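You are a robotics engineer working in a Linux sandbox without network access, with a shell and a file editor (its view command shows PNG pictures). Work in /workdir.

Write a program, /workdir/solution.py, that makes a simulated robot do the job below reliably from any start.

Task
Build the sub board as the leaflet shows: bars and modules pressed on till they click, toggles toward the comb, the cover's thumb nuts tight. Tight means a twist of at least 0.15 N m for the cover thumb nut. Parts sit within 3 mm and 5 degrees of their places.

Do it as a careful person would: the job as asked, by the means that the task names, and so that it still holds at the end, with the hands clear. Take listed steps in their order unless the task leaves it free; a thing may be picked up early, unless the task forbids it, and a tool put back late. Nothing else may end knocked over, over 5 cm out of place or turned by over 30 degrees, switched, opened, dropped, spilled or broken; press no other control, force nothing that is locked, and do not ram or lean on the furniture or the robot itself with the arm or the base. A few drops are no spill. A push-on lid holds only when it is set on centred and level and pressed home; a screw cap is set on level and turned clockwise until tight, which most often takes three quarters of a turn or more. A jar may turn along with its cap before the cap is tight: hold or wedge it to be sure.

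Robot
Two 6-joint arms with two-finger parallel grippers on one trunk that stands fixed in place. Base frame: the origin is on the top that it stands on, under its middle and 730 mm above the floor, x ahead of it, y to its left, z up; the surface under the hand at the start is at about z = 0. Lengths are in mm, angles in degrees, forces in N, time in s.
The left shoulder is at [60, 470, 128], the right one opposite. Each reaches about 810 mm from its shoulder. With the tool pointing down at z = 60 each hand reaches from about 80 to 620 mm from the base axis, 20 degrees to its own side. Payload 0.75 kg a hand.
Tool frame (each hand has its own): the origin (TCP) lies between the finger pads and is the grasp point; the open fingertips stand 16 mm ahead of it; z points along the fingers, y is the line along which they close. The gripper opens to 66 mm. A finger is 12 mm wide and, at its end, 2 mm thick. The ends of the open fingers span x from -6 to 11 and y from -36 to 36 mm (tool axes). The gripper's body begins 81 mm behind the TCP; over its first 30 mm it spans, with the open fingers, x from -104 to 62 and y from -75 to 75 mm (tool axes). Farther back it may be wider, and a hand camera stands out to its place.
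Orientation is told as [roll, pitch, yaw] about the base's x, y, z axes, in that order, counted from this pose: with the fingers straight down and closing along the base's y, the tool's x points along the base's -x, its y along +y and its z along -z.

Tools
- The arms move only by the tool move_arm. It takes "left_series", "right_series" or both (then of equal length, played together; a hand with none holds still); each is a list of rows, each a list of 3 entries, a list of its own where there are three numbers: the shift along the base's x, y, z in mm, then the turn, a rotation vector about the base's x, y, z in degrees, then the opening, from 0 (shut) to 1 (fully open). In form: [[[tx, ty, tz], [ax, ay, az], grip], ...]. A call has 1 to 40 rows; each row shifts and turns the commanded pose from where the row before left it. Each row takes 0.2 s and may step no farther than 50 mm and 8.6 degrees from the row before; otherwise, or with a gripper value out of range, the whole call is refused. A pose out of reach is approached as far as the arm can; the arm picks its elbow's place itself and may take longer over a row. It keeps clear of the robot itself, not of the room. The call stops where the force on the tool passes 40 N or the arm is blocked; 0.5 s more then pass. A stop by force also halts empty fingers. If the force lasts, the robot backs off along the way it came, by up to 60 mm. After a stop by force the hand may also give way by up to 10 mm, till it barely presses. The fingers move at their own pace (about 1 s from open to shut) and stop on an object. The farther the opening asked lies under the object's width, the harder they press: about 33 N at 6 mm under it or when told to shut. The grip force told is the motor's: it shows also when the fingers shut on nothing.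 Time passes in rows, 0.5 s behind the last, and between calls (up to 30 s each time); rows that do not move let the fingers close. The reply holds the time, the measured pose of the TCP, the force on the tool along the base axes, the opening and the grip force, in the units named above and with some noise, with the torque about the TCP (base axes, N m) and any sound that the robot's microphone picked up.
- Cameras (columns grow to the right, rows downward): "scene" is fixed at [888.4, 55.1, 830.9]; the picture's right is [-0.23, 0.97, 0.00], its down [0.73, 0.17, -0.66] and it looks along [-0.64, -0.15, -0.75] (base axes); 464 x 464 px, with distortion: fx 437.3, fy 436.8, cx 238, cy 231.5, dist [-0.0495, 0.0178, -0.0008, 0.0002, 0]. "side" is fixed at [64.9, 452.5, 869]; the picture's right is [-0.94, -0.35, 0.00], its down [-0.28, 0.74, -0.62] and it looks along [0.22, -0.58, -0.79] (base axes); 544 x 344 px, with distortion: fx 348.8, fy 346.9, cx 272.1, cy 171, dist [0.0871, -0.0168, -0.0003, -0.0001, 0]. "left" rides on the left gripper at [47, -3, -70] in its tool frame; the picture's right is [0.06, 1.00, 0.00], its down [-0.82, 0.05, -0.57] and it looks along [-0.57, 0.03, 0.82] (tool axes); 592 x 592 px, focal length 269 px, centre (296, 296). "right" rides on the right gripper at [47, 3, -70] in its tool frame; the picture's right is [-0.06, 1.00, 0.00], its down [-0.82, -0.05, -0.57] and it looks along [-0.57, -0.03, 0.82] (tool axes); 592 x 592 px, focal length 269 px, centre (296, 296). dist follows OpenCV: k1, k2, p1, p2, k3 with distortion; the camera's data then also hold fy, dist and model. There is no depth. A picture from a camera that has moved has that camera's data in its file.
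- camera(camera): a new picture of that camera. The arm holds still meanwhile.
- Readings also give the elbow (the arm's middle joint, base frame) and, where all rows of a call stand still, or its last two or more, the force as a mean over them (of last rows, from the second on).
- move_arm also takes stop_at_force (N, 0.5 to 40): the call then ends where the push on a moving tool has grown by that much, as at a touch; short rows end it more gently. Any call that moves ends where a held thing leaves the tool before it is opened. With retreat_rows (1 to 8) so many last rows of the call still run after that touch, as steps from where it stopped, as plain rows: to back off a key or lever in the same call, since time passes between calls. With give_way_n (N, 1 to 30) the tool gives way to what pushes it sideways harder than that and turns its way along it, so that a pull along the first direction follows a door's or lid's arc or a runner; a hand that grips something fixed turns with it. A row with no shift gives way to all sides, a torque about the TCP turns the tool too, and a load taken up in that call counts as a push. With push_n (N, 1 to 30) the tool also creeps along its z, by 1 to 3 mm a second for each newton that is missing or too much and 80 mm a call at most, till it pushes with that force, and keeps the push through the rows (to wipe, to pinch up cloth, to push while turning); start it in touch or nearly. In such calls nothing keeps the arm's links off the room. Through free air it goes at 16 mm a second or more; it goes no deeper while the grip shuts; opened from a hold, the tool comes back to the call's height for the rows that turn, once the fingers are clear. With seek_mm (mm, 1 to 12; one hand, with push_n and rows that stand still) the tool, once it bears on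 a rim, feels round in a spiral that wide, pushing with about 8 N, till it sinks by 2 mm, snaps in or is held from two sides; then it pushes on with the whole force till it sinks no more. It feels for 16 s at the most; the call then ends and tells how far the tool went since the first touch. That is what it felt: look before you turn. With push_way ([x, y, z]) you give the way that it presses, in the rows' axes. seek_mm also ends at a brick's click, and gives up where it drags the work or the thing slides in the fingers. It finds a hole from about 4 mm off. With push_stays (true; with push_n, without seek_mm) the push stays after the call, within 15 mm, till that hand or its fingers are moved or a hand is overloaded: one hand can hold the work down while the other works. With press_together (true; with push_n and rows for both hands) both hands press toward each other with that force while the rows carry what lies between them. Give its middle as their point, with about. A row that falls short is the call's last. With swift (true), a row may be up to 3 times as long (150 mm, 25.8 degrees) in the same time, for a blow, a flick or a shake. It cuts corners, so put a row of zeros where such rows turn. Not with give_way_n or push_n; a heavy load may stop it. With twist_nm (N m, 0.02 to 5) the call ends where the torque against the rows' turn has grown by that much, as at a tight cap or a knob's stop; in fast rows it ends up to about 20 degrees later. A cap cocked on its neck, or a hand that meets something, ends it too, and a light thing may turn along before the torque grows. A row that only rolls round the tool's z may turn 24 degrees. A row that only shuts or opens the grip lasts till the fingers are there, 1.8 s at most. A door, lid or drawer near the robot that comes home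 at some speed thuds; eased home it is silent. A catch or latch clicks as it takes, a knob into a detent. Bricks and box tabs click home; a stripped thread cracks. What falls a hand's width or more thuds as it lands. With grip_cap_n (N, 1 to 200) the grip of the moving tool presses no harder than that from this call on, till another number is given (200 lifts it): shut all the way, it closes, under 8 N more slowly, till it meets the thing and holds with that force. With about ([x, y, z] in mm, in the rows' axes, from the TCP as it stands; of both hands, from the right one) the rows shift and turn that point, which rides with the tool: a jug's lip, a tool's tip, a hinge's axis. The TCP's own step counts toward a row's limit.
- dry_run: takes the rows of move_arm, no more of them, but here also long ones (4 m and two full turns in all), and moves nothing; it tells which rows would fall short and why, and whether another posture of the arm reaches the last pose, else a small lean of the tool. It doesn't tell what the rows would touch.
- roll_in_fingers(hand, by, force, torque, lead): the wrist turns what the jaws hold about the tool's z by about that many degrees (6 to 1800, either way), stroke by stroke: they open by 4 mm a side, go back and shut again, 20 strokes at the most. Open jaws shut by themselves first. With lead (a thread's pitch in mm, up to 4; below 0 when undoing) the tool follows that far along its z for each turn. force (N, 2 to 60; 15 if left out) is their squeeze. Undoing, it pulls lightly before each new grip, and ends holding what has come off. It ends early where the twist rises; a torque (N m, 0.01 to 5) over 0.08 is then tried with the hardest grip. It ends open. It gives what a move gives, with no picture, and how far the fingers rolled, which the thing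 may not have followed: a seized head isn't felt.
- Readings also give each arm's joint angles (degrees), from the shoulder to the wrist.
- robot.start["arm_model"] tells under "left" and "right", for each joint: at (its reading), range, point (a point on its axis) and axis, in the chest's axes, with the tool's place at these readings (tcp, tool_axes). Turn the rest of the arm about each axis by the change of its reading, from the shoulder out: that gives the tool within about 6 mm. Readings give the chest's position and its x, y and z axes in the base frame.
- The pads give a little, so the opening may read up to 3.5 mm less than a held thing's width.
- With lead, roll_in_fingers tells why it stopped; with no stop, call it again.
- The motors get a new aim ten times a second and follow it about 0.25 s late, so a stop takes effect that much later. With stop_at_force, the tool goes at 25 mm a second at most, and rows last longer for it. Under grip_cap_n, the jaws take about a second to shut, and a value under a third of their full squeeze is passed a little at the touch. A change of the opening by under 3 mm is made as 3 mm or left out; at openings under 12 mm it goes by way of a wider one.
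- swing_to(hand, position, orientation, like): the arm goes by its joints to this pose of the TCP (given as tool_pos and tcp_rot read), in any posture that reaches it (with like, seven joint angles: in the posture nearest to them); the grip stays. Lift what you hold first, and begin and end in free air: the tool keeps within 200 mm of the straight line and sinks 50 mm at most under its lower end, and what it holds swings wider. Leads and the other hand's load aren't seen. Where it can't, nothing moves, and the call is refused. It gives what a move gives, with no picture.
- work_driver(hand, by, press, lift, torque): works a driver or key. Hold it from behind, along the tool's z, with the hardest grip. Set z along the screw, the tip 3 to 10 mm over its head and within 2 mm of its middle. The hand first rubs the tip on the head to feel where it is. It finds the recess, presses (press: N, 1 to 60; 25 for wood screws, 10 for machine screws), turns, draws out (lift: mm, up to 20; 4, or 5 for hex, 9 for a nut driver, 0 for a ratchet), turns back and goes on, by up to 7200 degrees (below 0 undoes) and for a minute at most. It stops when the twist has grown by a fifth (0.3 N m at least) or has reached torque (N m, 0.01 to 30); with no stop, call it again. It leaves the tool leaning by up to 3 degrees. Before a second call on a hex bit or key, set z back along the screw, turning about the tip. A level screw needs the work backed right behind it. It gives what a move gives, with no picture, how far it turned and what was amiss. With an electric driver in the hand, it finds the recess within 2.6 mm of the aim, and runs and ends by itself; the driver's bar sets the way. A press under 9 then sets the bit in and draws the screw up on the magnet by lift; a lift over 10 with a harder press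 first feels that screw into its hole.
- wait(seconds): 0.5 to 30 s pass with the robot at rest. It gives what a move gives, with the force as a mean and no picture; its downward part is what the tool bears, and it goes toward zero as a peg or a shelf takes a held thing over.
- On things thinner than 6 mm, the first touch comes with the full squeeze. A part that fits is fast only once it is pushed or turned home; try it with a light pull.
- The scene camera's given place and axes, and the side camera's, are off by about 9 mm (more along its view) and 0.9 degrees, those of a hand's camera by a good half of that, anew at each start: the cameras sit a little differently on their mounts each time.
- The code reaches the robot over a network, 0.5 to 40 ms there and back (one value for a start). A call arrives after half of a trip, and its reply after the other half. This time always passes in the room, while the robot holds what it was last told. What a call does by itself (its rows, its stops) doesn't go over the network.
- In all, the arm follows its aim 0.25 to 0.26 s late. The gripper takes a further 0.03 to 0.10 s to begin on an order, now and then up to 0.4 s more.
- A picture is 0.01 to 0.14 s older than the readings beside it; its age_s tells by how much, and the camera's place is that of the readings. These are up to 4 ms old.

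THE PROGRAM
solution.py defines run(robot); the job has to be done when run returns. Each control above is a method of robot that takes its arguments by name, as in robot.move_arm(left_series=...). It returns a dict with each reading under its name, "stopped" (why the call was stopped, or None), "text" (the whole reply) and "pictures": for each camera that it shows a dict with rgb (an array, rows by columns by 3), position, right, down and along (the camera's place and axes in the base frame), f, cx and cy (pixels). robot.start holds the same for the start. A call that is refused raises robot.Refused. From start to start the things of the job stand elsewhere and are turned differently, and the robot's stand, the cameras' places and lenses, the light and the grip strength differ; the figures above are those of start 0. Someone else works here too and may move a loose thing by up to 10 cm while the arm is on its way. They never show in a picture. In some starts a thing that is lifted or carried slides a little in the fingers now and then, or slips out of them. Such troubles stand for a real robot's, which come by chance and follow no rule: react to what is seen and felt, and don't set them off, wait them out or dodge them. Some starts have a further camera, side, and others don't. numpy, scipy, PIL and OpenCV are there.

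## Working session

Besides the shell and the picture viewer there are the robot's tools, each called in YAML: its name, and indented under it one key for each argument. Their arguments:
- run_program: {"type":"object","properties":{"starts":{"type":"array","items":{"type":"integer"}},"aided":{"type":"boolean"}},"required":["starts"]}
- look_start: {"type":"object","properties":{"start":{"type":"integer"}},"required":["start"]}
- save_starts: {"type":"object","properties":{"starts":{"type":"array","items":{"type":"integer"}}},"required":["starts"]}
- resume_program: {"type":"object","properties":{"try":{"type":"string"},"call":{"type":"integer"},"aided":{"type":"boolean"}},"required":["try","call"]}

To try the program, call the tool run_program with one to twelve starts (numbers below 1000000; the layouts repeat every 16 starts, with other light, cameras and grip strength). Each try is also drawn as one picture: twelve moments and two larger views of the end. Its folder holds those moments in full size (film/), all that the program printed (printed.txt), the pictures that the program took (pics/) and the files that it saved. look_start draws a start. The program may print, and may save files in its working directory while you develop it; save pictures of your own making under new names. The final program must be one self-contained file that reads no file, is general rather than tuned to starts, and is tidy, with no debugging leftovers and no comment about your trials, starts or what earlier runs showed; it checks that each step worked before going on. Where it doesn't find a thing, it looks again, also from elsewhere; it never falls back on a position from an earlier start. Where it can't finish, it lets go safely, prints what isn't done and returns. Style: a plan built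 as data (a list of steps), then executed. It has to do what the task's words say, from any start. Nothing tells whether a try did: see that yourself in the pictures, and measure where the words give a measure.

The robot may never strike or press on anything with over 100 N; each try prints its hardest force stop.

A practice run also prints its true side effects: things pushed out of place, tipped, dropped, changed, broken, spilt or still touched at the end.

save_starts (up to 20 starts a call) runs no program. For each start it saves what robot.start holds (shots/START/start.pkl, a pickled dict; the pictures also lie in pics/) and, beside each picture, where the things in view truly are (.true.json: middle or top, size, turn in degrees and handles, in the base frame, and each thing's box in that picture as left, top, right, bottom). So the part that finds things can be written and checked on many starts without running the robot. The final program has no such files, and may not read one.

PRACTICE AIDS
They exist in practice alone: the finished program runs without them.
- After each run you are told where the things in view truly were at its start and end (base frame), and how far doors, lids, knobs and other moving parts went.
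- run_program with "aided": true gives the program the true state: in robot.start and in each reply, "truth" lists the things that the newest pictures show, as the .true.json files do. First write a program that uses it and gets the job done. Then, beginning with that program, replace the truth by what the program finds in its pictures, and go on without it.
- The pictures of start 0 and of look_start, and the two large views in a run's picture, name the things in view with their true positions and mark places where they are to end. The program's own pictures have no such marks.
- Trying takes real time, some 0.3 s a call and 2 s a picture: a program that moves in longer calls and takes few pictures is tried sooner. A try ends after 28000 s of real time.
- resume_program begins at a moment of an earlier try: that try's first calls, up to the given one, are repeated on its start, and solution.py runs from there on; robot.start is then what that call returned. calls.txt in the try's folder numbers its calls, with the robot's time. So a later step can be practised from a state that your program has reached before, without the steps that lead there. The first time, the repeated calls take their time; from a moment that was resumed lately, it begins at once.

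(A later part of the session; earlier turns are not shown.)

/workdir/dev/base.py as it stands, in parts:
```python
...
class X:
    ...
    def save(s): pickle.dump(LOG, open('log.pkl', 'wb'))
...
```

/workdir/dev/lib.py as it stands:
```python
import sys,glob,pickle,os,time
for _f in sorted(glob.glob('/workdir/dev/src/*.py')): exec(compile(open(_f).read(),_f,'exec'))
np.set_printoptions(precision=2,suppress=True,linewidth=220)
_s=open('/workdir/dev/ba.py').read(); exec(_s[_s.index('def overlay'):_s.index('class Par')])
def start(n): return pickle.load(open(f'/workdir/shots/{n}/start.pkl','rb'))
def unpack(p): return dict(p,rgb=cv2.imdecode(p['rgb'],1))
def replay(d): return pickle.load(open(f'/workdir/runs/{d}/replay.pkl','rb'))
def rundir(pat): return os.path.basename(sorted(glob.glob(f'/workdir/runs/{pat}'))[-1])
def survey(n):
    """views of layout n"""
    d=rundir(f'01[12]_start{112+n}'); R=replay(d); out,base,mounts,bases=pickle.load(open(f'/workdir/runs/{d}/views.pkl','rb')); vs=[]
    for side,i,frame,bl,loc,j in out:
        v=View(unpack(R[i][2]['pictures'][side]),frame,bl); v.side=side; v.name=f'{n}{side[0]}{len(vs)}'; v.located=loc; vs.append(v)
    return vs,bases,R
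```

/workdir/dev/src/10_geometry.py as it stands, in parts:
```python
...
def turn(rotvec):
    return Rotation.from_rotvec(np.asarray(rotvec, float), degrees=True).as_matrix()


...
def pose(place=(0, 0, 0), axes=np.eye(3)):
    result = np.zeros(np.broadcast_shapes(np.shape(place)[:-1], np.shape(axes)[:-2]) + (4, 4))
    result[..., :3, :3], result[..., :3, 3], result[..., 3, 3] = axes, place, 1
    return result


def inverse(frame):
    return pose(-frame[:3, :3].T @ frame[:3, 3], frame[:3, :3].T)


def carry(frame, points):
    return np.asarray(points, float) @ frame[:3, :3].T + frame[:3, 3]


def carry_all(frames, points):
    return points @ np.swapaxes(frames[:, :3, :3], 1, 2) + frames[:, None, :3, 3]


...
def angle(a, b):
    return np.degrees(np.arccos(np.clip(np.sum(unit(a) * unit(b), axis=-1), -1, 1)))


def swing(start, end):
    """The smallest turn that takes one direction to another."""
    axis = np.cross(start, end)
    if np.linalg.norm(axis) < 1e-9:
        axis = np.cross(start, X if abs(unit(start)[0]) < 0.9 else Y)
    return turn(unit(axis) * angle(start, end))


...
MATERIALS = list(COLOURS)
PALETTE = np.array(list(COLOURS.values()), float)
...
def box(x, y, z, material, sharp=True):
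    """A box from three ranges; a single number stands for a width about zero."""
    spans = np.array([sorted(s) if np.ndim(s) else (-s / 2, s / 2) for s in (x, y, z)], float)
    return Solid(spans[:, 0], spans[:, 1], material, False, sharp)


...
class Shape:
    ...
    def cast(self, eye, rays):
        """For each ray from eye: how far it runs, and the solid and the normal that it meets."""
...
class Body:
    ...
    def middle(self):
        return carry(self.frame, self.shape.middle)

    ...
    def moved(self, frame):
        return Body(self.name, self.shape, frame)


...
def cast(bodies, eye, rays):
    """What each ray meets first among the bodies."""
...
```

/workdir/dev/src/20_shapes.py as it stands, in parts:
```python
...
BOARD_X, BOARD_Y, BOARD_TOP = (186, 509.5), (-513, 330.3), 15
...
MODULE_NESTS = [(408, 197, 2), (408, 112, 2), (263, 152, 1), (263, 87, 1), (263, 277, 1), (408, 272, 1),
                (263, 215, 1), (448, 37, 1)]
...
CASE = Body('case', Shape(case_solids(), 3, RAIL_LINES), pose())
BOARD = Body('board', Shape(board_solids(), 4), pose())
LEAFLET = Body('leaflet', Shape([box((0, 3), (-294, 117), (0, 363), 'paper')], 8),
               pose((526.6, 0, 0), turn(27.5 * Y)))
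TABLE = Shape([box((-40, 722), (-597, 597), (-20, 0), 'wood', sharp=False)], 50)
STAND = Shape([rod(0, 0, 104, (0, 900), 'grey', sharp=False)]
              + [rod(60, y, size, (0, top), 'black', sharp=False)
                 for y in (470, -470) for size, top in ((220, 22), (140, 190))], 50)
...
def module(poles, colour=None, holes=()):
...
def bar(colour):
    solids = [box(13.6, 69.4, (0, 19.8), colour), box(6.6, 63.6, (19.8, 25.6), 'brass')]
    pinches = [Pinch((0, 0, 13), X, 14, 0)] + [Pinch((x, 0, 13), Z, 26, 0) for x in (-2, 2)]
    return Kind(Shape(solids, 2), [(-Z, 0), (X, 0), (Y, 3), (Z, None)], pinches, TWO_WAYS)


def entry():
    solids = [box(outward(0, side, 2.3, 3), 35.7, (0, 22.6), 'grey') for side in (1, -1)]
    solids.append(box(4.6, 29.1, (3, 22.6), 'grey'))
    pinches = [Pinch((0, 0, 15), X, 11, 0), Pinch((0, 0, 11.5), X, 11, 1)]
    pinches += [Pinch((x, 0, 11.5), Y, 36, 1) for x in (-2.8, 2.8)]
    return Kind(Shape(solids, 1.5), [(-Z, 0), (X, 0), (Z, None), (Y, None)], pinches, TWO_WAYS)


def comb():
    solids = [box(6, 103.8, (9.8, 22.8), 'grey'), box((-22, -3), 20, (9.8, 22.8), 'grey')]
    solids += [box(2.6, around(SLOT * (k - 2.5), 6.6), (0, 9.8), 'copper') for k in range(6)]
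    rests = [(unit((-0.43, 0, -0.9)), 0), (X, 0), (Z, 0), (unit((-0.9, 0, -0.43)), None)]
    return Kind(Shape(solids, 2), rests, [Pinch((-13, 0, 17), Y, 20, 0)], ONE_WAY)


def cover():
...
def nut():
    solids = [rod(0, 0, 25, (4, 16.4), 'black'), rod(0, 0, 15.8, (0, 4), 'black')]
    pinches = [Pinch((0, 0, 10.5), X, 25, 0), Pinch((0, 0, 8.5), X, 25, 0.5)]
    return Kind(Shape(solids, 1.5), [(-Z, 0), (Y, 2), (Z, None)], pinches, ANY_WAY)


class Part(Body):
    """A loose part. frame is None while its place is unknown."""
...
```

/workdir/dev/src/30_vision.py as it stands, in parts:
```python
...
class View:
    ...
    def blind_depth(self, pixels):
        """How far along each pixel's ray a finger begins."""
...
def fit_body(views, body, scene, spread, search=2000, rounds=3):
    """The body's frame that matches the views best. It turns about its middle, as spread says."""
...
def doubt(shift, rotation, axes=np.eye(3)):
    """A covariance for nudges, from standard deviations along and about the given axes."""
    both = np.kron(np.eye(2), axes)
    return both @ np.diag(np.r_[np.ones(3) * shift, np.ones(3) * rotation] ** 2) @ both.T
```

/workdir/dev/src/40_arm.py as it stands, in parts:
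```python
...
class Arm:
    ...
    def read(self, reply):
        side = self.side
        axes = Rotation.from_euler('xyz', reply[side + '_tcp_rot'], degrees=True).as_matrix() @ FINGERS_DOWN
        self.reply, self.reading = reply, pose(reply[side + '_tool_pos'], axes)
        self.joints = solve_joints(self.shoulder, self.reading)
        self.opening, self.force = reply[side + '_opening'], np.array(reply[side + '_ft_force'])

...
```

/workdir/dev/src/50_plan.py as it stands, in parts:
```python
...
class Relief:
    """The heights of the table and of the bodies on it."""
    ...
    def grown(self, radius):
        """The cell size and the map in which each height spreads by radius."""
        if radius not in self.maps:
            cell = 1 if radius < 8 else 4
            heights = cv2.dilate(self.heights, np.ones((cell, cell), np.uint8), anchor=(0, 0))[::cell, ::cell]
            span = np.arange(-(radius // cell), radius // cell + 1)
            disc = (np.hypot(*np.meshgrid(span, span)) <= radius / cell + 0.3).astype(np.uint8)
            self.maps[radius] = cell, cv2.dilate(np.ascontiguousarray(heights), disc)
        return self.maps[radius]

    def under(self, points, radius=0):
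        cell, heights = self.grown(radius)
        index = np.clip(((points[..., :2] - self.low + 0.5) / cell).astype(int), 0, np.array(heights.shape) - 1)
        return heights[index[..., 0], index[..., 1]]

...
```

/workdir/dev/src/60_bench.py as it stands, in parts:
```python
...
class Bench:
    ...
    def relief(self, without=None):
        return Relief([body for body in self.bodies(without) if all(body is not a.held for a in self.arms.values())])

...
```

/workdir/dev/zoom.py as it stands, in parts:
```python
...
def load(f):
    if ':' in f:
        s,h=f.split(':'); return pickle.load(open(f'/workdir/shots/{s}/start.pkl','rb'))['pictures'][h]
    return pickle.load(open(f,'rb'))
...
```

View /workdir/v/a.png

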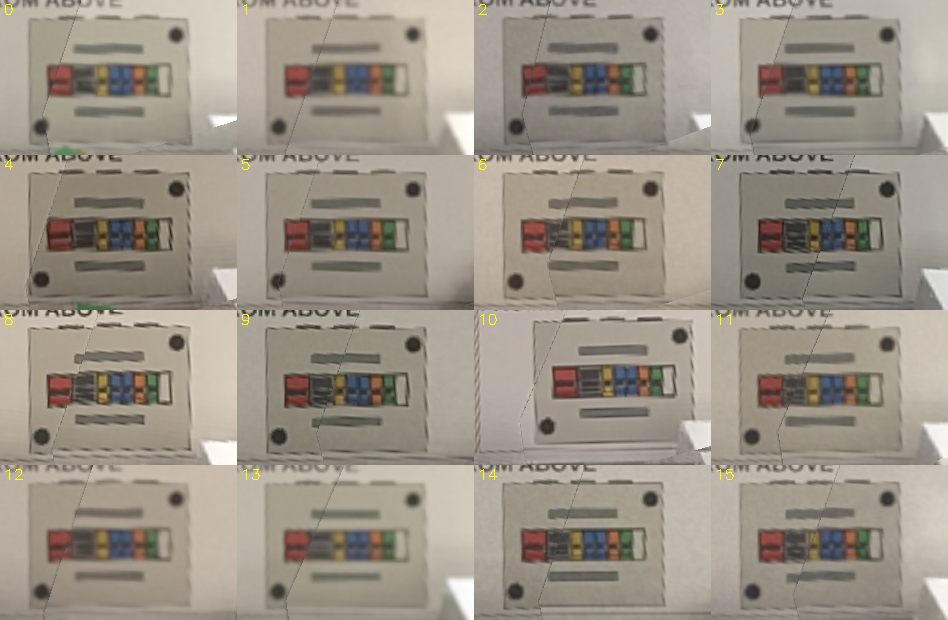

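View /workdir/v/b.png

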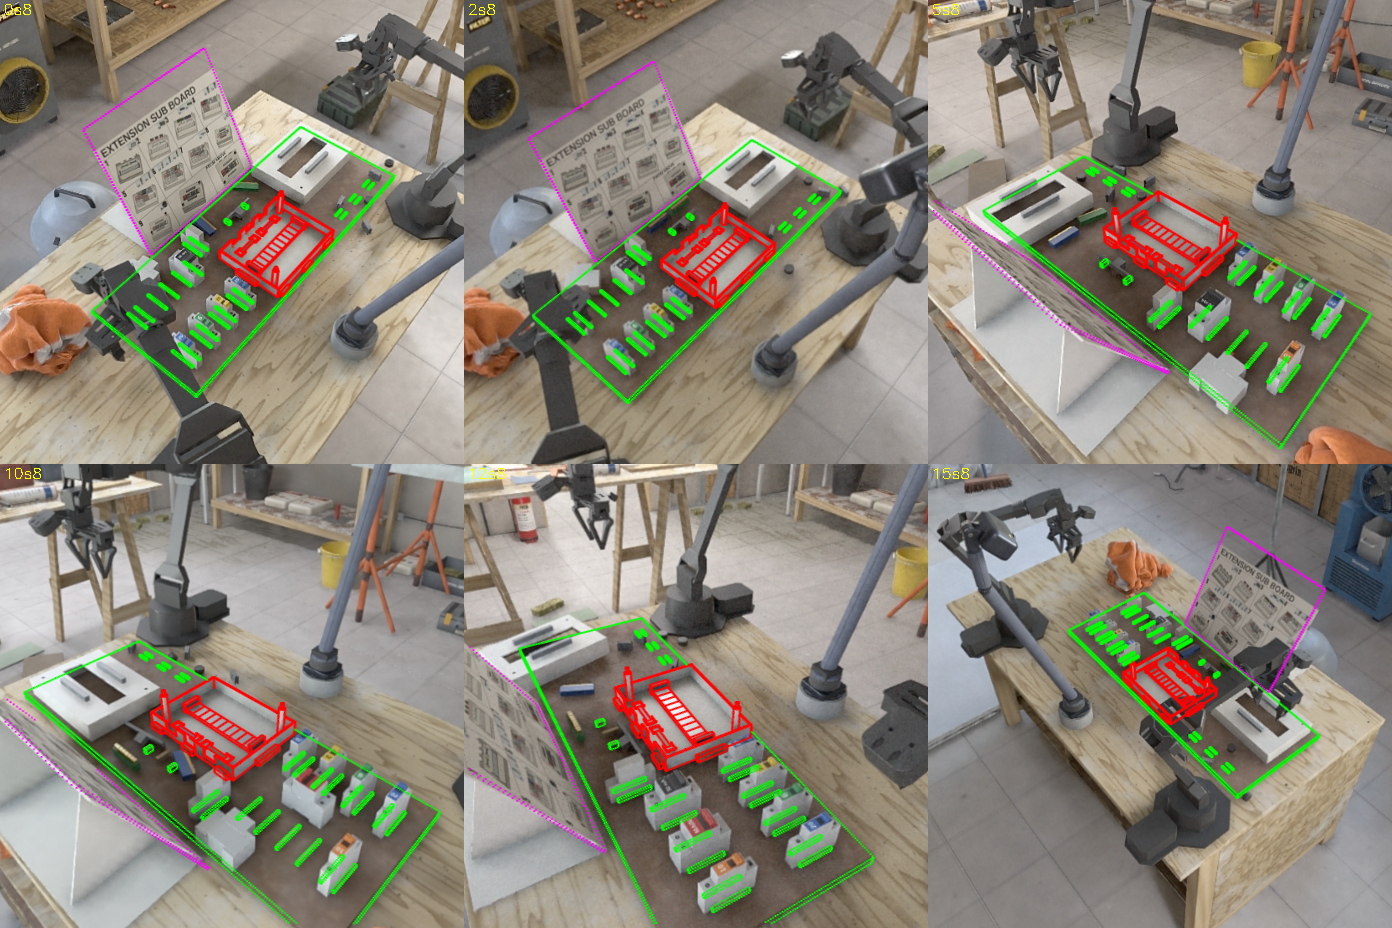

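```bash
cd /workdir/dev
python3 - <<'E'
import json
print(json.dumps(json.load(open('/workdir/shots/11/pics/000_scene.true.json')))[:900])
s=open('src/20_shapes.py').read()
s=s.replace("box((0, 3), (-294, 117), (0, 363), 'paper')","box((0, 3), (-310, 120), (0, 330), 'paper')")
open('src/20_shapes.py','w').write(s)
E
cat > src/35_search.py <<'E'
# ----------------------------------------------------------------------------------------------
# Searching pictures for a part: by its colours first, then by its edges
# ----------------------------------------------------------------------------------------------
WORK_AREA = np.array([(30, -640), (640, 400)])
CELL = 2
Skin = namedtuple('Skin', 'points normals material area')
Find = namedtuple('Find', 'frame fit fill worth')


def tint(rgb):
    """Two measures of hue and one of brightness."""
    red, green, blue = np.moveaxis(np.log(np.asarray(rgb, np.float32) + 12), -1, 0)
    return np.stack([red - blue, green - (red + blue) / 2, (red + green + blue) / 3], axis=-1)


def tint_density(tints, usual):
    """How likely each tint is for a material whose usual tint is given."""
    hue = np.hypot(*usual[:2])
    way = usual[:2] / max(hue, 1e-6)
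    widths = np.array([0.055 + 0.16 * hue, 0.03 + 0.05 * hue, 0.3], np.float32)
    away = tints - usual.astype(np.float32)
    if hue > 0.15:
        away = away @ np.array([[way[0], -way[1], 0], [way[1], way[0], 0], [0, 0, 1]], np.float32)
    return (1 + ((away / widths) ** 2).sum(-1) / 6) ** -4.5 / widths.prod()


@functools.cache
def skin_of(shape):
    """Sample points of a shape's outside, each with the area that it stands for."""
    pitch, rows = shape.radius / 45, []
    for axis, side in itertools.product(range(3), (1, -1)):
        ticks = [np.arange(low + pitch / 2, high, pitch) for low, high in shape.bounds.T]
        ticks[axis] = [shape.middle[axis]]
        eye = shape.middle + 2000 * side * np.eye(3)[axis]
        rays = (np.array(list(itertools.product(*ticks))) - eye) / 2000
        depth, solid, normal = shape.cast(eye, rays)
        met = np.isfinite(depth)
        rows.append(np.c_[eye + rays[met] * depth[met, None], normal[met], shape.material[solid[met]],
                          pitch ** 2 * np.abs(normal[met, axis])])
    rows, kept = np.vstack(rows), []
    for material in np.unique(rows[:, 6]):
        own = np.random.default_rng(0).permutation(rows[rows[:, 6] == material])
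        share = len(own) / len(rows)
        kept.append(own[:int(220 * share) + 14])
        kept[-1][:, 7] *= len(own) / len(kept[-1]) * (2.5 if share < 0.1 else 1)
    kept = np.vstack(kept).astype(np.float32)
    return Skin(kept[:, :3], kept[:, 3:6], kept[:, 6].astype(int), kept[:, 7])


class Evidence:
    """For each spot of a view: how much more it looks like each material than like the known scene."""

    def __init__(self, view, scene):
        self.view = view
        self.size = view.size // CELL
        columns, rows = np.meshgrid(*(np.arange(n) for n in self.size))
        pixels = CELL * np.c_[columns.ravel(), rows.ravel()] + (CELL - 1) / 2
        self.rays = view.rays(pixels)
        hits = cast(scene, view.eye, self.rays)
        blind = cv2.erode(view.blind_depth(pixels).reshape(rows.shape), np.ones((3, 3), np.uint8)).ravel()
        self.depth = np.minimum(hits.depth, blind)
        self.material = np.where(blind < hits.depth, MATERIALS.index('black'), hits.material)
        self.open = (blind > hits.depth) & np.isfinite(hits.depth)
        tints = tint(cv2.resize(view.rgb, tuple(self.size), interpolation=cv2.INTER_AREA)).reshape(-1, 3)
        usual = tint(PALETTE)
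        ground = [self.open & (self.material == MATERIALS.index(name)) for name in ('board', 'wood', 'case')]
        either = np.any(ground, axis=0)
        if either.any():
            usual += np.median(tints[either] - usual[self.material[either]], axis=0)
        self.density = np.array([tint_density(tints, colour) for colour in usual])
        self.tints, self.usual = tints, usual
        self.weigh()

    def weigh(self):
        expected = np.zeros(len(self.depth), np.float32)
        for material in np.unique(self.material[self.material >= 0]):
            near = cv2.dilate((self.material == material).astype(np.uint8).reshape(self.size[::-1]), None)
            expected = np.maximum(expected, self.density[material] * near.ravel())
        anything = expected + 0.1 * self.density.max(0) + 0.1
        self.odds = np.maximum(np.log(self.density / anything + 1e-6), -2.3) / 2.3 * self.open

    def add(self, body):
        hits = cast([body], self.view.eye, self.rays)
        first = hits.depth < self.depth
        self.depth[first], self.material[first] = hits.depth[first], hits.material[first]
        self.weigh()

    def likeness(self, skin, frames):
        """For each frame: the area of the skin that looks right less what looks wrong, and all that shows."""
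        seen = (inverse(self.view.frame) @ frames).astype(np.float32)
        local = carry_all(seen, skin.points)
        depth = np.maximum(local[..., 2], 1)
        facing = -np.einsum('fnk,fnk->fn', skin.normals @ np.swapaxes(seen[:, :3, :3], 1, 2), local)
        column, row = (((self.view.centre[k] + 0.5 + self.view.focal * local[..., k] / depth) / CELL).astype(int)
                       for k in (0, 1))
        inside = (column > 0) & (column < self.size[0]) & (row > 0) & (row < self.size[1])
        index = np.where(inside, row * self.size[0] + column, 0)
        shows = inside & (depth < self.depth[index] + 4) & self.open[index]
        area = np.maximum(facing, 0) / np.linalg.norm(local, axis=2) * skin.area * shows
        return (area * self.odds[skin.material, index]).sum(1), area.sum(1)

    def spots(self, skin):
        """Points of the known scene that seem hidden by the skin's materials, their rays, and how surely."""
        odds = self.odds[np.unique(skin.material)].max(0).astype(np.float32).reshape(self.size[::-1])
        odds = cv2.blur(odds, (3, 3)).ravel()
        rows = np.flatnonzero((odds > 0.3) & self.open)
        points = self.view.eye + self.rays[rows] * self.depth[rows, None]
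        return np.c_[points, self.rays[rows], odds[rows] ** 2 * self.depth[rows] ** 2]


def laid_down(shape, relief, places, axes):
    """Frames of a shape with these axes and its middle over these places, lowered till it touches."""
    frames = pose(places - axes @ shape.middle, axes)
    points = carry_all(frames, skin_of(shape).points)
    frames[:, 2, 3] -= (points[..., 2] - relief.under(points, -2)).min(1)
    return frames


def difference(kind, frames, frame):
    """How far the part's corners move at most between each of the frames and frame, twins counted alike."""
    corners = np.array(list(itertools.product(*kind.shape.bounds.T)))
    there = carry_all(frame @ np.array(kind.twins), corners)
    return np.linalg.norm(carry_all(frames, corners)[:, None] - there, axis=3).max(2).min(1)


def guesses(kind, evidence, relief, near, reach, count=6):
    """The likeliest frames of a part by its colours, unlike each other."""
    rng, shape, skin = np.random.default_rng(2), kind.shape, skin_of(kind.shape)
    spots = np.vstack([e.spots(skin) for e in evidence])
    spots = spots[np.all((spots[:, :2] > WORK_AREA[0]) & (spots[:, :2] < WORK_AREA[1]), axis=1)
                  & (np.linalg.norm(spots[:, :2] - near[:2], axis=1) < reach) & (spots[:, 2] < 130)]
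    if len(spots) < 6:
        return []
    total = 3000
    spots = spots[rng.choice(len(spots), total, p=spots[:, 6] / spots[:, 6].sum())]
    rests = np.array([swing(down, -Z) for down, _ in kind.rests])
    axes = turn(rng.uniform(0, 360, (total, 1)) * Z) @ rests[rng.integers(len(rests), size=total)]
    height = np.abs(axes[:, 2]) @ (shape.bounds[1] - shape.bounds[0]) * rng.uniform(0.3, 1, total)
    places = spots[:, :3] + spots[:, 3:6] * (height / np.minimum(spots[:, 5], -0.3))[:, None]
    for scale, leaders in ((1, 60), (0.6, 40), (0.35, 24), (0.2, 16), (0.1, 12), (0, count)):
        frames = laid_down(shape, relief, places, axes)
        lean = np.min([angle(axes @ down, -Z) for down, _ in kind.rests], axis=0)
        worth = sum(e.likeness(skin, frames)[0] for e in evidence) * (1 - 0.06 * np.minimum(lean / 10, 1))
        order, best = np.argsort(-worth)[:500], []
        while len(order) and len(best) < leaders:
            best.append(order[0])
            order = order[difference(kind, frames[order], frames[order[0]]) > 0.4 * shape.radius]
        if scale:
            parents = np.repeat(best, 30)
            jitter = rng.normal(size=(len(parents), 6)) * scale * np.r_[[0.3 * shape.radius] * 3, 25, 25, 25]
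            jitter[:, 3:5] *= rng.random((len(parents), 1)) < 0.3
            jitter[::30] = 0
            places, axes = places[parents] + jitter[:, :3], turn(jitter[:, 3:]) @ axes[parents]
    return [frames[i] for i in best if worth[i] > 0.5 * worth[best[0]] > 0]


def confirm(part, frame, evidence, scene, spread):
    """Fits the part's edges near frame, and weighs the result."""
    skin = skin_of(part.shape)
    showing = [e for e in evidence if e.likeness(skin, frame[None])[1][0] > 0.15 * part.shape.radius ** 2]
    frame, fit = fit_body([e.view for e in showing], part.moved(frame), scene, spread, 600)
    right, area = np.sum([e.likeness(skin, frame[None]) for e in evidence], axis=0)[:, 0]
    return Find(frame, fit, right / max(area, 1), right * fit.score)


def search(part, evidence, scene, relief, near=np.zeros(2), reach=np.inf):
    """The best find of the part within reach of near, or None."""
    finds = [confirm(part, frame, evidence, scene, doubt(2 + part.shape.radius / 30, 5))
             for frame in guesses(part.kind, evidence, relief, near, reach)]
    return max(finds, key=lambda find: find.worth, default=None)
E
python3 - <<'E'
s=open('src/50_plan.py').read()
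s=s.replace('''            span = np.arange(-(radius // cell), radius // cell + 1)
            disc = (np.hypot(*np.meshgrid(span, span)) <= radius / cell + 0.3).astype(np.uint8)
            self.maps[radius] = cell, cv2.dilate(np.ascontiguousarray(heights), disc)''','''            span = np.arange(-(abs(radius) // cell), abs(radius) // cell + 1)
            disc = (np.hypot(*np.meshgrid(span, span)) <= abs(radius) / cell + 0.3).astype(np.uint8)
            self.maps[radius] = cell, (cv2.dilate if radius > 0 else cv2.erode)(np.ascontiguousarray(heights), disc)''')
s=s.replace('"""The cell size and the map in which each height spreads by radius."""','"""The cell size and the map in which each height spreads by radius, or shrinks."""')
open('src/50_plan.py','w').write(s)
E
cat > src/70_job.py <<'E'
# ----------------------------------------------------------------------------------------------
# The job, as the leaflet shows it
# ----------------------------------------------------------------------------------------------
MODULES = [('main switch', 2, 'red', ()), ('earth leakage breaker', 2, 'black', (-9,)),
           ('twenty five amp breaker', 1, 'yellow', (0,)), ('first twenty amp breaker', 1, 'blue', (0,)),
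           ('second twenty amp breaker', 1, 'blue', (0,)), ('ten amp breaker', 1, 'orange', (0,)),
           ('six amp breaker', 1, 'green', (0,)), ('blank module', 1, None, ())]


def make_parts():
    parts = [Part(name, module(*looks), (x, y, BOARD_TOP)) for (name, *looks), (x, y, _) in zip(MODULES, MODULE_NESTS)]
    parts += [Part('sub board cover', cover(), (408, -373, BOARD_TOP)), Part('earth bar', bar('green')),
              Part('neutral bar', bar('blue')), Part('comb busbar', comb())]
    kind = entry()
    parts += [Part(f'cable entry {k}', kind) for k in range(3)]
    kind = nut()
    parts += [Part(f'cover thumb nut {k}', kind) for k in range(2)]
    return parts
E
cat > t5.py <<'E'
exec(open('lib.py').read())
import json
def truth(n):
    R=start(n); seen={}
    T=[]
    for f in glob.glob(f'/workdir/shots/{n}/pics/*.true.json'):
        for t in json.load(open(f))['things'] if isinstance(json.load(open(f)),dict) else json.load(open(f)):
            k=(t['name'],tuple(t.get('middle',t.get('top',[0]))))
            if k not in seen: seen[k]=1; T.append(t)
    return T
print(truth(0)[:2])
E
python3 t5.py
```

```text
{"time_s": 0.0, "things": [{"name": "comb busbar", "centre": [427.0, -63.0, 30.0], "size": [104.0, 25.0, 23.0], "yaw": -90.0, "tilt": 0, "foot_top_z": [18.0, 41.0], "box": [228, 303, 272, 320]}, {"name": "cable entry", "centre": [161.0, -294.0, 6.0], "size": [36.0, 11.0, 23.0], "yaw": -104.0, "tilt": 90, "foot_top_z": [0.0, 11.0], "box": [139, 240, 154, 249]}, {"name": "cable entry", "centre": [233.0, -475.0, 20.0], "size": [36.0, 11.0, 23.0], "yaw": 85.0, "tilt": 37, "foot_top_z": [0.0, 40.0], "box": [67, 266, 83, 278]}, {"name": "cable entry", "centre": [190.0, -398.0, 27.0], "size": [36.0, 11.0, 23.0], "yaw": -123.0, "tilt": 0, "foot_top_z":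 [15.0, 38.0], "box": [98, 248, 114, 260]}, {"name": "sub board cover", "centre": [408.0, -323.0, 43.0], "size": [235.0, 180.0, 55.0], "yaw": -90.0, "tilt": 0, "foot_top_z": [15.0, 70.0], "box": [78, 276, 192, 372]}, {"name": "main switch", "centre
[{'name': 'comb busbar', 'centre': [426.0, -113.0, 30.0], 'size': [104.0, 25.0, 23.0], 'yaw': -90.0, 'tilt': 0, 'foot_top_z': [18.0, 41.0], 'box': [216, 164, 232, 186]}, {'name': 'cable entry', 'centre': [149.0, -305.0, 12.0], 'size': [36.0, 11.0, 23.0], 'yaw': -32.0, 'tilt': 0, 'foot_top_z': [0.0, 23.0], 'box': [327, 150, 337, 162]}]
```

```bash
cd /workdir/dev; cat >> lib.py <<'E'
import re
def truth(n):
    txt=open('/workdir/truth_all.txt').read().split('== start ')[1:]; sh={2:-50,10:50,11:50,13:50}.get(n,0); out=[]
    for l in [t for t in txt if int(t.split()[0])==n][0].splitlines()[1:]:
        m=re.match(r'\s*(.*?) (\[.*?\]) (\[.*?\]) (\S+) (\S+) (\[.*?\])',l)
        out.append((m[1],np.array(eval(m[2]),float)-[0,sh,0],float(m[4]),float(m[5])))
    return out
def versus(name,shape,frame,T):
    c=carry(frame,shape.middle); ts=[t for t in T if t[0] in name]; t=min(ts,key=lambda t:np.linalg.norm(t[1]-c))
    return c-t[1],t[3],angle(frame[:3,2],Z),t[2],np.degrees(np.arctan2(-frame[1,1],-frame[0,1]))
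E
cat > t5.py <<'E'
exec(open('lib.py').read())
for n in map(int,sys.argv[1:]):
    vs,bases,R=survey(n); T=truth(n); parts=make_parts(); base=bases['right']
    scene=[CASE,BOARD,LEAFLET,Body('stand',STAND,base),Body('table',TABLE,base)]
    t=time.time(); ev=[Evidence(v,scene) for v in vs[:-1]]; print('layout',n,'evidence %.1f'%(time.time()-t))
    for stage in (0,1):
      for p in parts:
        t=time.time()
        if p.frame is not None: continue
        if stage==0:
            if p.nest is None: continue
            f=confirm(p,p.nest,ev,scene,doubt(1.5,1))
            ok=f.fill>.4 and f.fit.score>.4
        else:
            f=search(p,ev,scene,Relief(scene)); ok=f is not None
        if f is None: print('  NONE',p.name); continue
        e,tt,mt,ty,my=versus(p.name,p.shape,f.frame,T)
        print('  ','nest' if stage==0 else 'srch','%-26s'%p.name,'OK' if ok else '--','fill %.2f score %.2f sup %d'%(f.fill,f.fit.score,f.fit.support),e.round(1),'tilt %d/%d yaw %d/%d'%(tt,mt,ty,my),'%.1fs'%(time.time()-t))
        if ok:
            p.frame=f.frame; scene.append(p)
            for e in ev: e.add(p)
    pickle.dump({p.name:p.frame for p in parts},open(f'found{n}.pkl','wb'))
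E
python3 t5.py 0 10
```

```text
layout 0 evidence 1.7
   nest main switch                -- fill -0.80 score 0.16 sup 478 [-74.2  12.9  24.5] tilt 90/0 yaw -83/-88 0.1s
   nest earth leakage breaker      -- fill 0.19 score 0.79 sup 472 [-0.  -0.  -0.4] tilt 0/0 yaw -90/-89 0.1s
   nest twenty five amp breaker    -- fill 0.34 score 0.83 sup 375 [-0.  -0.  -0.5] tilt 0/0 yaw -90/-89 0.1s
   nest first twenty amp breaker   -- fill 0.34 score 0.83 sup 429 [ 0.  -0.  -0.5] tilt 0/0 yaw -90/-90 0.1s
   nest second twenty amp breaker  -- fill -0.16 score 0.80 sup 218 [-0.  -0.  -0.6] tilt 0/0 yaw -90/-90 0.1s
   nest ten amp breaker            -- fill -0.05 score 0.82 sup 432 [-0.   0.  -0.5] tilt 0/0 yaw -90/-89 0.1s
   nest six amp breaker            -- fill 0.12 score 0.82 sup 375 [-0.   0.  -0.5] tilt 0/0 yaw -90/-89 0.1s
   nest blank module               -- fill 0.31 score 0.81 sup 237 [ 0.  -0.  -0.6] tilt 0/0 yaw -90/-89 0.1s
   nest sub board cover            -- fill 0.35 score 0.71 sup 575 [-0.2  0.4 -2.6] tilt 0/0 yaw -90/-90 0.1s
   srch main switch                OK fill 0.54 score 0.73 sup 319 [ 0.1 -0.3 -0.4] tilt 90/90 yaw -83/-79 2.2s
   srch earth leakage breaker      OK fill 0.40 score 0.23 sup 208 [  69.9 -564.8   -9.6] tilt 0/109 yaw -90/-1 1.5s
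   srch twenty five amp breaker    OK fill 0.23 score 0.23 sup 341 [ 201.7 -435.7   -5.3] tilt 0/88 yaw -90/-87 1.9s
   srch first twenty amp breaker   OK fill 0.28 score 0.22 sup 246 [ 108.2 -542.4  -23.9] tilt 0/101 yaw -90/-143 1.8s
   srch second twenty amp breaker  OK fill 0.34 score 0.83 sup 431 [ 0.  -0.  -0.5] tilt 0/0 yaw -90/-90 1.4s
   srch ten amp breaker            OK fill 0.14 score 0.27 sup 280 [   8.4 -155.8    4.2] tilt 0/77 yaw -90/73 1.9s
   srch six amp breaker            OK fill 0.06 score 0.27 sup 243 [ 188.  -167.1   -2.3] tilt 0/96 yaw -90/89 1.3s
   srch blank module               OK fill 0.29 score 0.29 sup 149 [  35.2 -398.    -0.1] tilt 0/101 yaw -90/173 1.4s
   srch sub board cover            OK fill 0.49 score 0.00 sup 0 [291.5 463.9 253.4] tilt 0/0 yaw -90/-59 1.1s
   srch earth bar                  OK fill 0.53 score 0.68 sup 178 [-0.9  0.3 -0.3] tilt 90/88 yaw 37/-143 1.7s
   srch neutral bar                OK fill 0.43 score 0.61 sup 216 [-0.6 -0.2 -0.2] tilt 90/89 yaw -9/170 1.3s
   srch comb busbar                OK fill 0.83 score 0.00 sup 0 [ 48.8 551.5  17.6] tilt 0/80 yaw -90/90 1.1s
   srch cable entry 0              OK fill 0.33 score 0.61 sup 120 [-0.4  0.5 -1.4] tilt 0/1 yaw -32/-32 1.5s
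   srch cable entry 1              OK fill 0.23 score 0.77 sup 46 [-0.1 -0.3 -0.9] tilt 0/0 yaw -3/175 1.5s
   srch cable entry 2              OK fill 0.11 score 0.71 sup 88 [-0.1 -0.1 -1.1] tilt 0/3 yaw 101/-78 1.5s
   srch cover thumb nut 0          OK fill 0.34 score 0.31 sup 66 [179.4 671.   77.4] tilt 180/8 yaw 144/159 1.4s
   srch cover thumb nut 1          OK fill 0.23 score 0.74 sup 48 [-0.5  0.4 -0.2] tilt 180/179 yaw 144/-58 1.3s
layout 10 evidence 1.7
   nest main switch                -- fill -0.95 score 0.12 sup 448 [70.5 33.2 -1.2] tilt 0/1 yaw 0/-89 0.1s
   nest earth leakage breaker      -- fill -0.83 score 0.15 sup 403 [-69.   -5.7  20.8] tilt 90/0 yaw 83/-89 0.1s
   nest twenty five amp breaker    -- fill 0.31 score 0.86 sup 350 [-0.  -0.  -0.5] tilt 0/0 yaw -90/-89 0.1s
   nest first twenty amp breaker   -- fill 0.38 score 0.85 sup 326 [ 0.   0.  -0.5] tilt 0/0 yaw -90/-89 0.1s
   nest second twenty amp breaker  -- fill -0.02 score 0.79 sup 223 [ 0.  -0.  -0.3] tilt 0/0 yaw -90/-89 0.1s
   nest ten amp breaker            -- fill 0.14 score 0.85 sup 372 [ 0.  -0.  -0.4] tilt 0/0 yaw -90/-90 0.1s
   nest six amp breaker            -- fill 0.17 score 0.83 sup 351 [-0.1  0.  -0.6] tilt 0/0 yaw -90/-89 0.1s
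   nest blank module               OK fill 0.45 score 0.82 sup 248 [-0.  -0.1 -0.6] tilt 0/0 yaw -90/-89 0.1s
   nest sub board cover            -- fill 0.17 score 0.64 sup 678 [ 0.2  0.1 -0.8] tilt 0/0 yaw -90/-89 0.2s
   srch main switch                OK fill 0.40 score 0.67 sup 283 [134.6 -49.3 -22.5] tilt 0/89 yaw 0/131 2.4s
   srch earth leakage breaker      OK fill 0.17 score 0.24 sup 346 [-100.  -562.2    3.6] tilt 90/90 yaw 83/93 2.0s
   srch twenty five amp breaker    OK fill 0.22 score 0.30 sup 251 [ 174.2 -423.1    2.2] tilt 0/86 yaw -90/-87 2.0s
   srch first twenty amp breaker   OK fill 0.19 score 0.21 sup 163 [ 243.3 -541.2  -32. ] tilt 0/94 yaw -90/-135 2.0s
   srch second twenty amp breaker  OK fill 0.38 score 0.85 sup 326 [ 0.   0.  -0.5] tilt 0/0 yaw -90/-89 1.5s
   srch ten amp breaker            OK fill 0.53 score 0.00 sup 0 [-304.8 -705.   114.1] tilt 0/77 yaw -90/-80 1.3s
   srch six amp breaker            OK fill 0.18 score 0.00 sup 0 [-150.5 -602.1  160.3] tilt 0/18 yaw -90/-3 1.3s
   srch sub board cover            OK fill 0.17 score 0.29 sup 210 [-169.6 -274.    58.1] tilt 0/43 yaw -90/4 1.6s
   srch earth bar                  OK fill 0.35 score 0.72 sup 292 [-0.5  0.   0.8] tilt 0/0 yaw -90/-89 1.5s
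   srch neutral bar                OK fill 0.57 score 0.71 sup 219 [-0.5 -0.6  0.4] tilt 90/90 yaw -115/65 1.9s
  NONE comb busbar
   srch cable entry 0              OK fill 0.51 score 0.61 sup 23 [-0.6  0.  -0.1] tilt 0/0 yaw 62/63 1.4s
   srch cable entry 1              OK fill 0.10 score 0.45 sup 135 [292.6  26.   17.8] tilt 0/25 yaw 62/-78 1.9s
  NONE cable entry 2
   srch cover thumb nut 0          OK fill 0.52 score 0.47 sup 47 [  7.2 -91.5   2.2] tilt 0/49 yaw 10/68 1.3s
   srch cover thumb nut 1          OK fill 0.31 score 0.41 sup 71 [-1.   0.8  2.8] tilt 0/44 yaw 10/-17 1.3s
```

```bash
cd /workdir/dev; sed -i 's/ok=f.fill>.4 and f.fit.score>.4/ok=f.fit.score>.55/; s/ok=f is not None/ok=f is not None and f.fit.score>.5 and f.fit.support>15/' t5.py
(python3 t5.py 0 1 2 3 4 5 6 7 > o1.txt &  python3 t5.py 8 9 10 11 12 13 14 15 > o2.txt; wait); cat o1.txt o2.txt | grep srch | grep -c OK
cat > t6.py <<'E'
exec(open('lib.py').read())
rows=[]
for n in range(16):
    vs,bases,R=survey(n); T=truth(n); parts=make_parts(); base=bases['right']; F=pickle.load(open(f'found{n}.pkl','rb'))
    scene=[CASE,BOARD,LEAFLET,Body('stand',STAND,base),Body('table',TABLE,base)]
    for p in parts:
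        if F[p.name] is not None:
            e=versus(p.name,p.shape,F[p.name],T)[0]
            if np.abs(e).max()<3 or ('nut' in p.name and F[p.name][2,3]<40 and F[p.name][0,3]<330): p.frame=F[p.name]; scene.append(p)
    for k,v in enumerate(vs[:-1]):
        g=np.mgrid[1:591:3,1:591:3].reshape(2,-1).T[:,::-1].astype(float); h=cast(scene,v.eye,v.rays(g)); bl=v.blind_depth(g)
        key=np.where(np.isfinite(bl),-5,h.material*100+h.body).reshape(197,197).astype(np.float32)
        pure=(cv2.dilate(key,np.ones((2,2),np.uint8))==cv2.erode(key,np.ones((3,3),np.uint8))).ravel()&(h.material>=0)&~np.isfinite(bl)&(h.body!=3)
        t=tint(cv2.blur(v.rgb,(2,2))[g[:,1].astype(int),g[:,0].astype(int)])
        rows.append(np.c_[np.full(pure.sum(),n),np.full(pure.sum(),k),h.material[pure],h.normal[pure,2],t[pure],h.body[pure]>4].astype(np.float32))
np.save('tints.npy',np.vstack(rows))
E
python3 t6.py; cat > t7.py <<'E'
exec(open('lib.py').read())
A=np.load('tints.npy'); U=tint(PALETTE); bi=MATERIALS.index('board')
sh={}
for n in range(16):
  for k in range(8):
    m=(A[:,0]==n)&(A[:,1]==k); b=np.median(A[m&(A[:,2]==bi),4:7],0); sh[n,k]=b; A[m,4:7]-=b-U[bi]
for n in range(0,16,3): print(n,np.array([sh[n,k] for k in range(8)]).T)
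for i,name in enumerate(MATERIALS):
  for top in (1,0):
    m=(A[:,2]==i)&((A[:,3]>.7)==top)
    if name in('case',): m&=A[:,7]>0
    if m.sum()>30: print('%-7s'%name,top,'%7d'%m.sum(),U[i],*[np.percentile(A[m,4+c],[5,25,50,75,95]) for c in range(3)])
E
python3 t7.py
```

```text
77
0 [[ 0.39  0.39  0.39  0.33  0.38  0.38  0.37  0.35]
 [-0.01 -0.01 -0.   -0.01 -0.   -0.01 -0.01 -0.01]
 [ 4.21  4.27  4.31  4.43  4.13  4.34  4.46  4.42]]
3 [[ 0.38  0.36  0.36  0.32  0.38  0.37  0.34  0.34]
 [-0.   -0.   -0.   -0.    0.   -0.   -0.01 -0.01]
 [ 4.07  4.16  4.    4.3   4.17  4.23  4.47  4.34]]
6 [[ 0.36  0.35  0.38  0.41  0.44  0.46  0.44  0.4 ]
 [-0.   -0.   -0.   -0.02 -0.02 -0.02 -0.02 -0.02]
 [ 4.24  4.42  4.26  4.38  4.29  4.42  4.44  4.42]]
9 [[ 0.49  0.47  0.47  0.33  0.35  0.37  0.37  0.33]
 [-0.02 -0.02 -0.02 -0.01 -0.01 -0.01 -0.01 -0.01]
 [ 4.29  4.38  4.27  4.29  4.12  4.23  4.28  4.31]]
12 [[ 0.36  0.34  0.29  0.38  0.4   0.42  0.4   0.39]
 [-0.03 -0.03 -0.02 -0.04 -0.03 -0.03 -0.04 -0.04]
 [ 4.19  4.23  4.24  4.43  4.25  4.36  4.36  4.44]]
15 [[ 0.36  0.35  0.33  0.35  0.41  0.39  0.37  0.37]
 [-0.   -0.   -0.   -0.02 -0.01 -0.02 -0.02 -0.02]
 [ 4.21  4.24  4.26  4.31  4.13  4.18  4.37  4.27]]
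wood    1  708661 [0.43 0.08 5.12] [0.15 0.26 0.33 0.39 0.53] [-0.04 -0.    0.01  0.02  0.04] [4.62 4.94 5.17 5.37 5.63]
board   1  766205 [ 0.36 -0.04  4.57] [0.2  0.31 0.36 0.4  0.48] [-0.07 -0.05 -0.04 -0.03 -0.01] [4.   4.36 4.57 4.72 4.98]
board   0     763 [ 0.36 -0.04  4.57] [0.36 0.41 0.44 0.46 0.52] [-0.06 -0.05 -0.04 -0.03 -0.01] [3.82 4.02 4.16 4.31 4.51]
strip   1   16464 [0.53 0.07 4.96] [0.27 0.36 0.42 0.47 0.54] [-0.    0.01  0.02  0.03  0.04] [4.24 4.48 4.64 4.86 5.13]
strip   0    4072 [0.53 0.07 4.96] [0.15 0.4  0.45 0.5  0.6 ] [-0.02  0.02  0.03  0.04  0.05] [3.84 4.35 4.61 4.76 5.21]
white   1  110536 [0.04 0.01 5.31] [-0.05 -0.01  0.02  0.05  0.08] [-0.03 -0.02 -0.02 -0.02 -0.01] [5.26 5.56 5.67 5.76 5.85]
white   0   27604 [0.04 0.01 5.31] [-0.01  0.05  0.1   0.15  0.2 ] [-0.03 -0.02 -0.01 -0.01  0.01] [4.72 4.94 5.13 5.37 5.69]
case    1   39423 [0.02 0.01 5.24] [-0.05 -0.02  0.05  0.09  0.15] [-0.03 -0.02 -0.02 -0.01 -0.01] [4.98 5.21 5.36 5.53 5.67]
case    0   99292 [0.02 0.01 5.24] [-0.01  0.05  0.1   0.13  0.18] [-0.03 -0.02 -0.01 -0.    0.  ] [4.59 4.99 5.17 5.32 5.48]
grey    1    4730 [-0.07 -0.01  4.9 ] [-0.07 -0.04 -0.01  0.02  0.05] [-0.04 -0.04 -0.03 -0.03 -0.02] [4.53 4.75 4.86 4.96 5.12]
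grey    0    3862 [-0.07 -0.01  4.9 ] [-0.05 -0.01  0.03  0.06  0.11] [-0.05 -0.03 -0.02 -0.01  0.  ] [3.85 4.12 4.35 4.54 4.84]
black   1   12997 [0.   0.   4.09] [-0.09 -0.02  0.02  0.06  0.14] [-0.07 -0.05 -0.04 -0.03 -0.  ] [4.08 4.29 4.4  4.5  5.25]
black   0     705 [0.   0.   4.09] [-0.03  0.02  0.07  0.12  0.27] [-0.07 -0.05 -0.04 -0.03 -0.  ] [3.41 3.87 4.13 4.4  4.66]
steel   1   19355 [-0.01 -0.01  5.09] [-0.1  -0.02  0.02  0.05  0.1 ] [-0.04 -0.03 -0.02 -0.02 -0.01] [4.78 5.01 5.13 5.29 5.43]
steel   0    2137 [-0.01 -0.01  5.09] [-0.12 -0.03 -0.    0.02  0.06] [-0.04 -0.03 -0.02 -0.02 -0.01] [4.5  4.57 4.65 4.88 5.23]
brass   1    1538 [1.24 0.29 4.57] [0.26 0.53 0.73 0.92 1.05] [-0.01  0.05  0.12  0.19  0.24] [4.29 4.53 4.67 4.82 5.05]
brass   0     103 [1.24 0.29 4.57] [0.5  0.74 0.85 1.   1.17] [0.02 0.11 0.16 0.24 0.4 ] [3.79 4.05 4.19 4.36 4.78]
red     1    1995 [ 1.24 -0.62  4.4 ] [0.17 0.71 1.06 1.11 1.18] [-0.55 -0.51 -0.47 -0.39 -0.1 ] [4.25 4.74 4.84 5.05 5.64]
red     0     247 [ 1.24 -0.62  4.4 ] [0.37 0.98 1.12 1.2  1.33] [-0.54 -0.51 -0.48 -0.4  -0.14] [3.97 4.08 4.2  4.42 4.9 ]
yellow  1    2728 [1.38 0.5  4.9 ] [1.   1.17 1.27 1.36 1.51] [0.29 0.37 0.43 0.48 0.55] [4.57 4.88 5.11 5.17 5.25]
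yellow  0     184 [1.38 0.5  4.9 ] [1.02 1.16 1.27 1.36 1.45] [0.31 0.36 0.39 0.43 0.48] [4.64 4.76 5.01 5.17 5.26]
blue    1    9658 [-0.94 -0.07  4.65] [-1.02 -0.86 -0.8  -0.65 -0.21] [-0.11 -0.1  -0.09 -0.08 -0.05] [4.53 4.72 4.85 4.94 5.51]
blue    0    1425 [-0.94 -0.07  4.65] [-0.98 -0.86 -0.78 -0.67 -0.33] [-0.16 -0.12 -0.1  -0.08 -0.06] [3.7  4.02 4.25 4.59 4.93]
orange  1    2114 [1.43 0.05 4.77] [0.23 0.76 1.21 1.32 1.44] [-0.08 -0.06 -0.01  0.05  0.1 ] [4.62 5.   5.11 5.31 5.72]
orange  0     270 [1.43 0.05 4.77] [1.12 1.3  1.38 1.46 1.6 ] [-0.06 -0.01  0.02  0.04  0.07] [4.32 4.49 4.74 4.83 4.91]
green   1    7381 [-0.21  0.72  4.44] [-0.34 -0.19 -0.15 -0.11 -0.03] [0.09 0.47 0.51 0.54 0.64] [4.41 4.62 4.74 4.87 5.54]
green   0    1819 [-0.21  0.72  4.44] [-0.2  -0.13 -0.07 -0.02  0.06] [0.4  0.48 0.52 0.56 0.61] [3.68 3.89 4.08 4.33 4.74]
paper   0  602023 [0.11 0.01 5.18] [0.05 0.11 0.15 0.17 0.23] [-0.03 -0.02 -0.01 -0.    0.01] [4.57 5.06 5.27 5.42 5.56]
```

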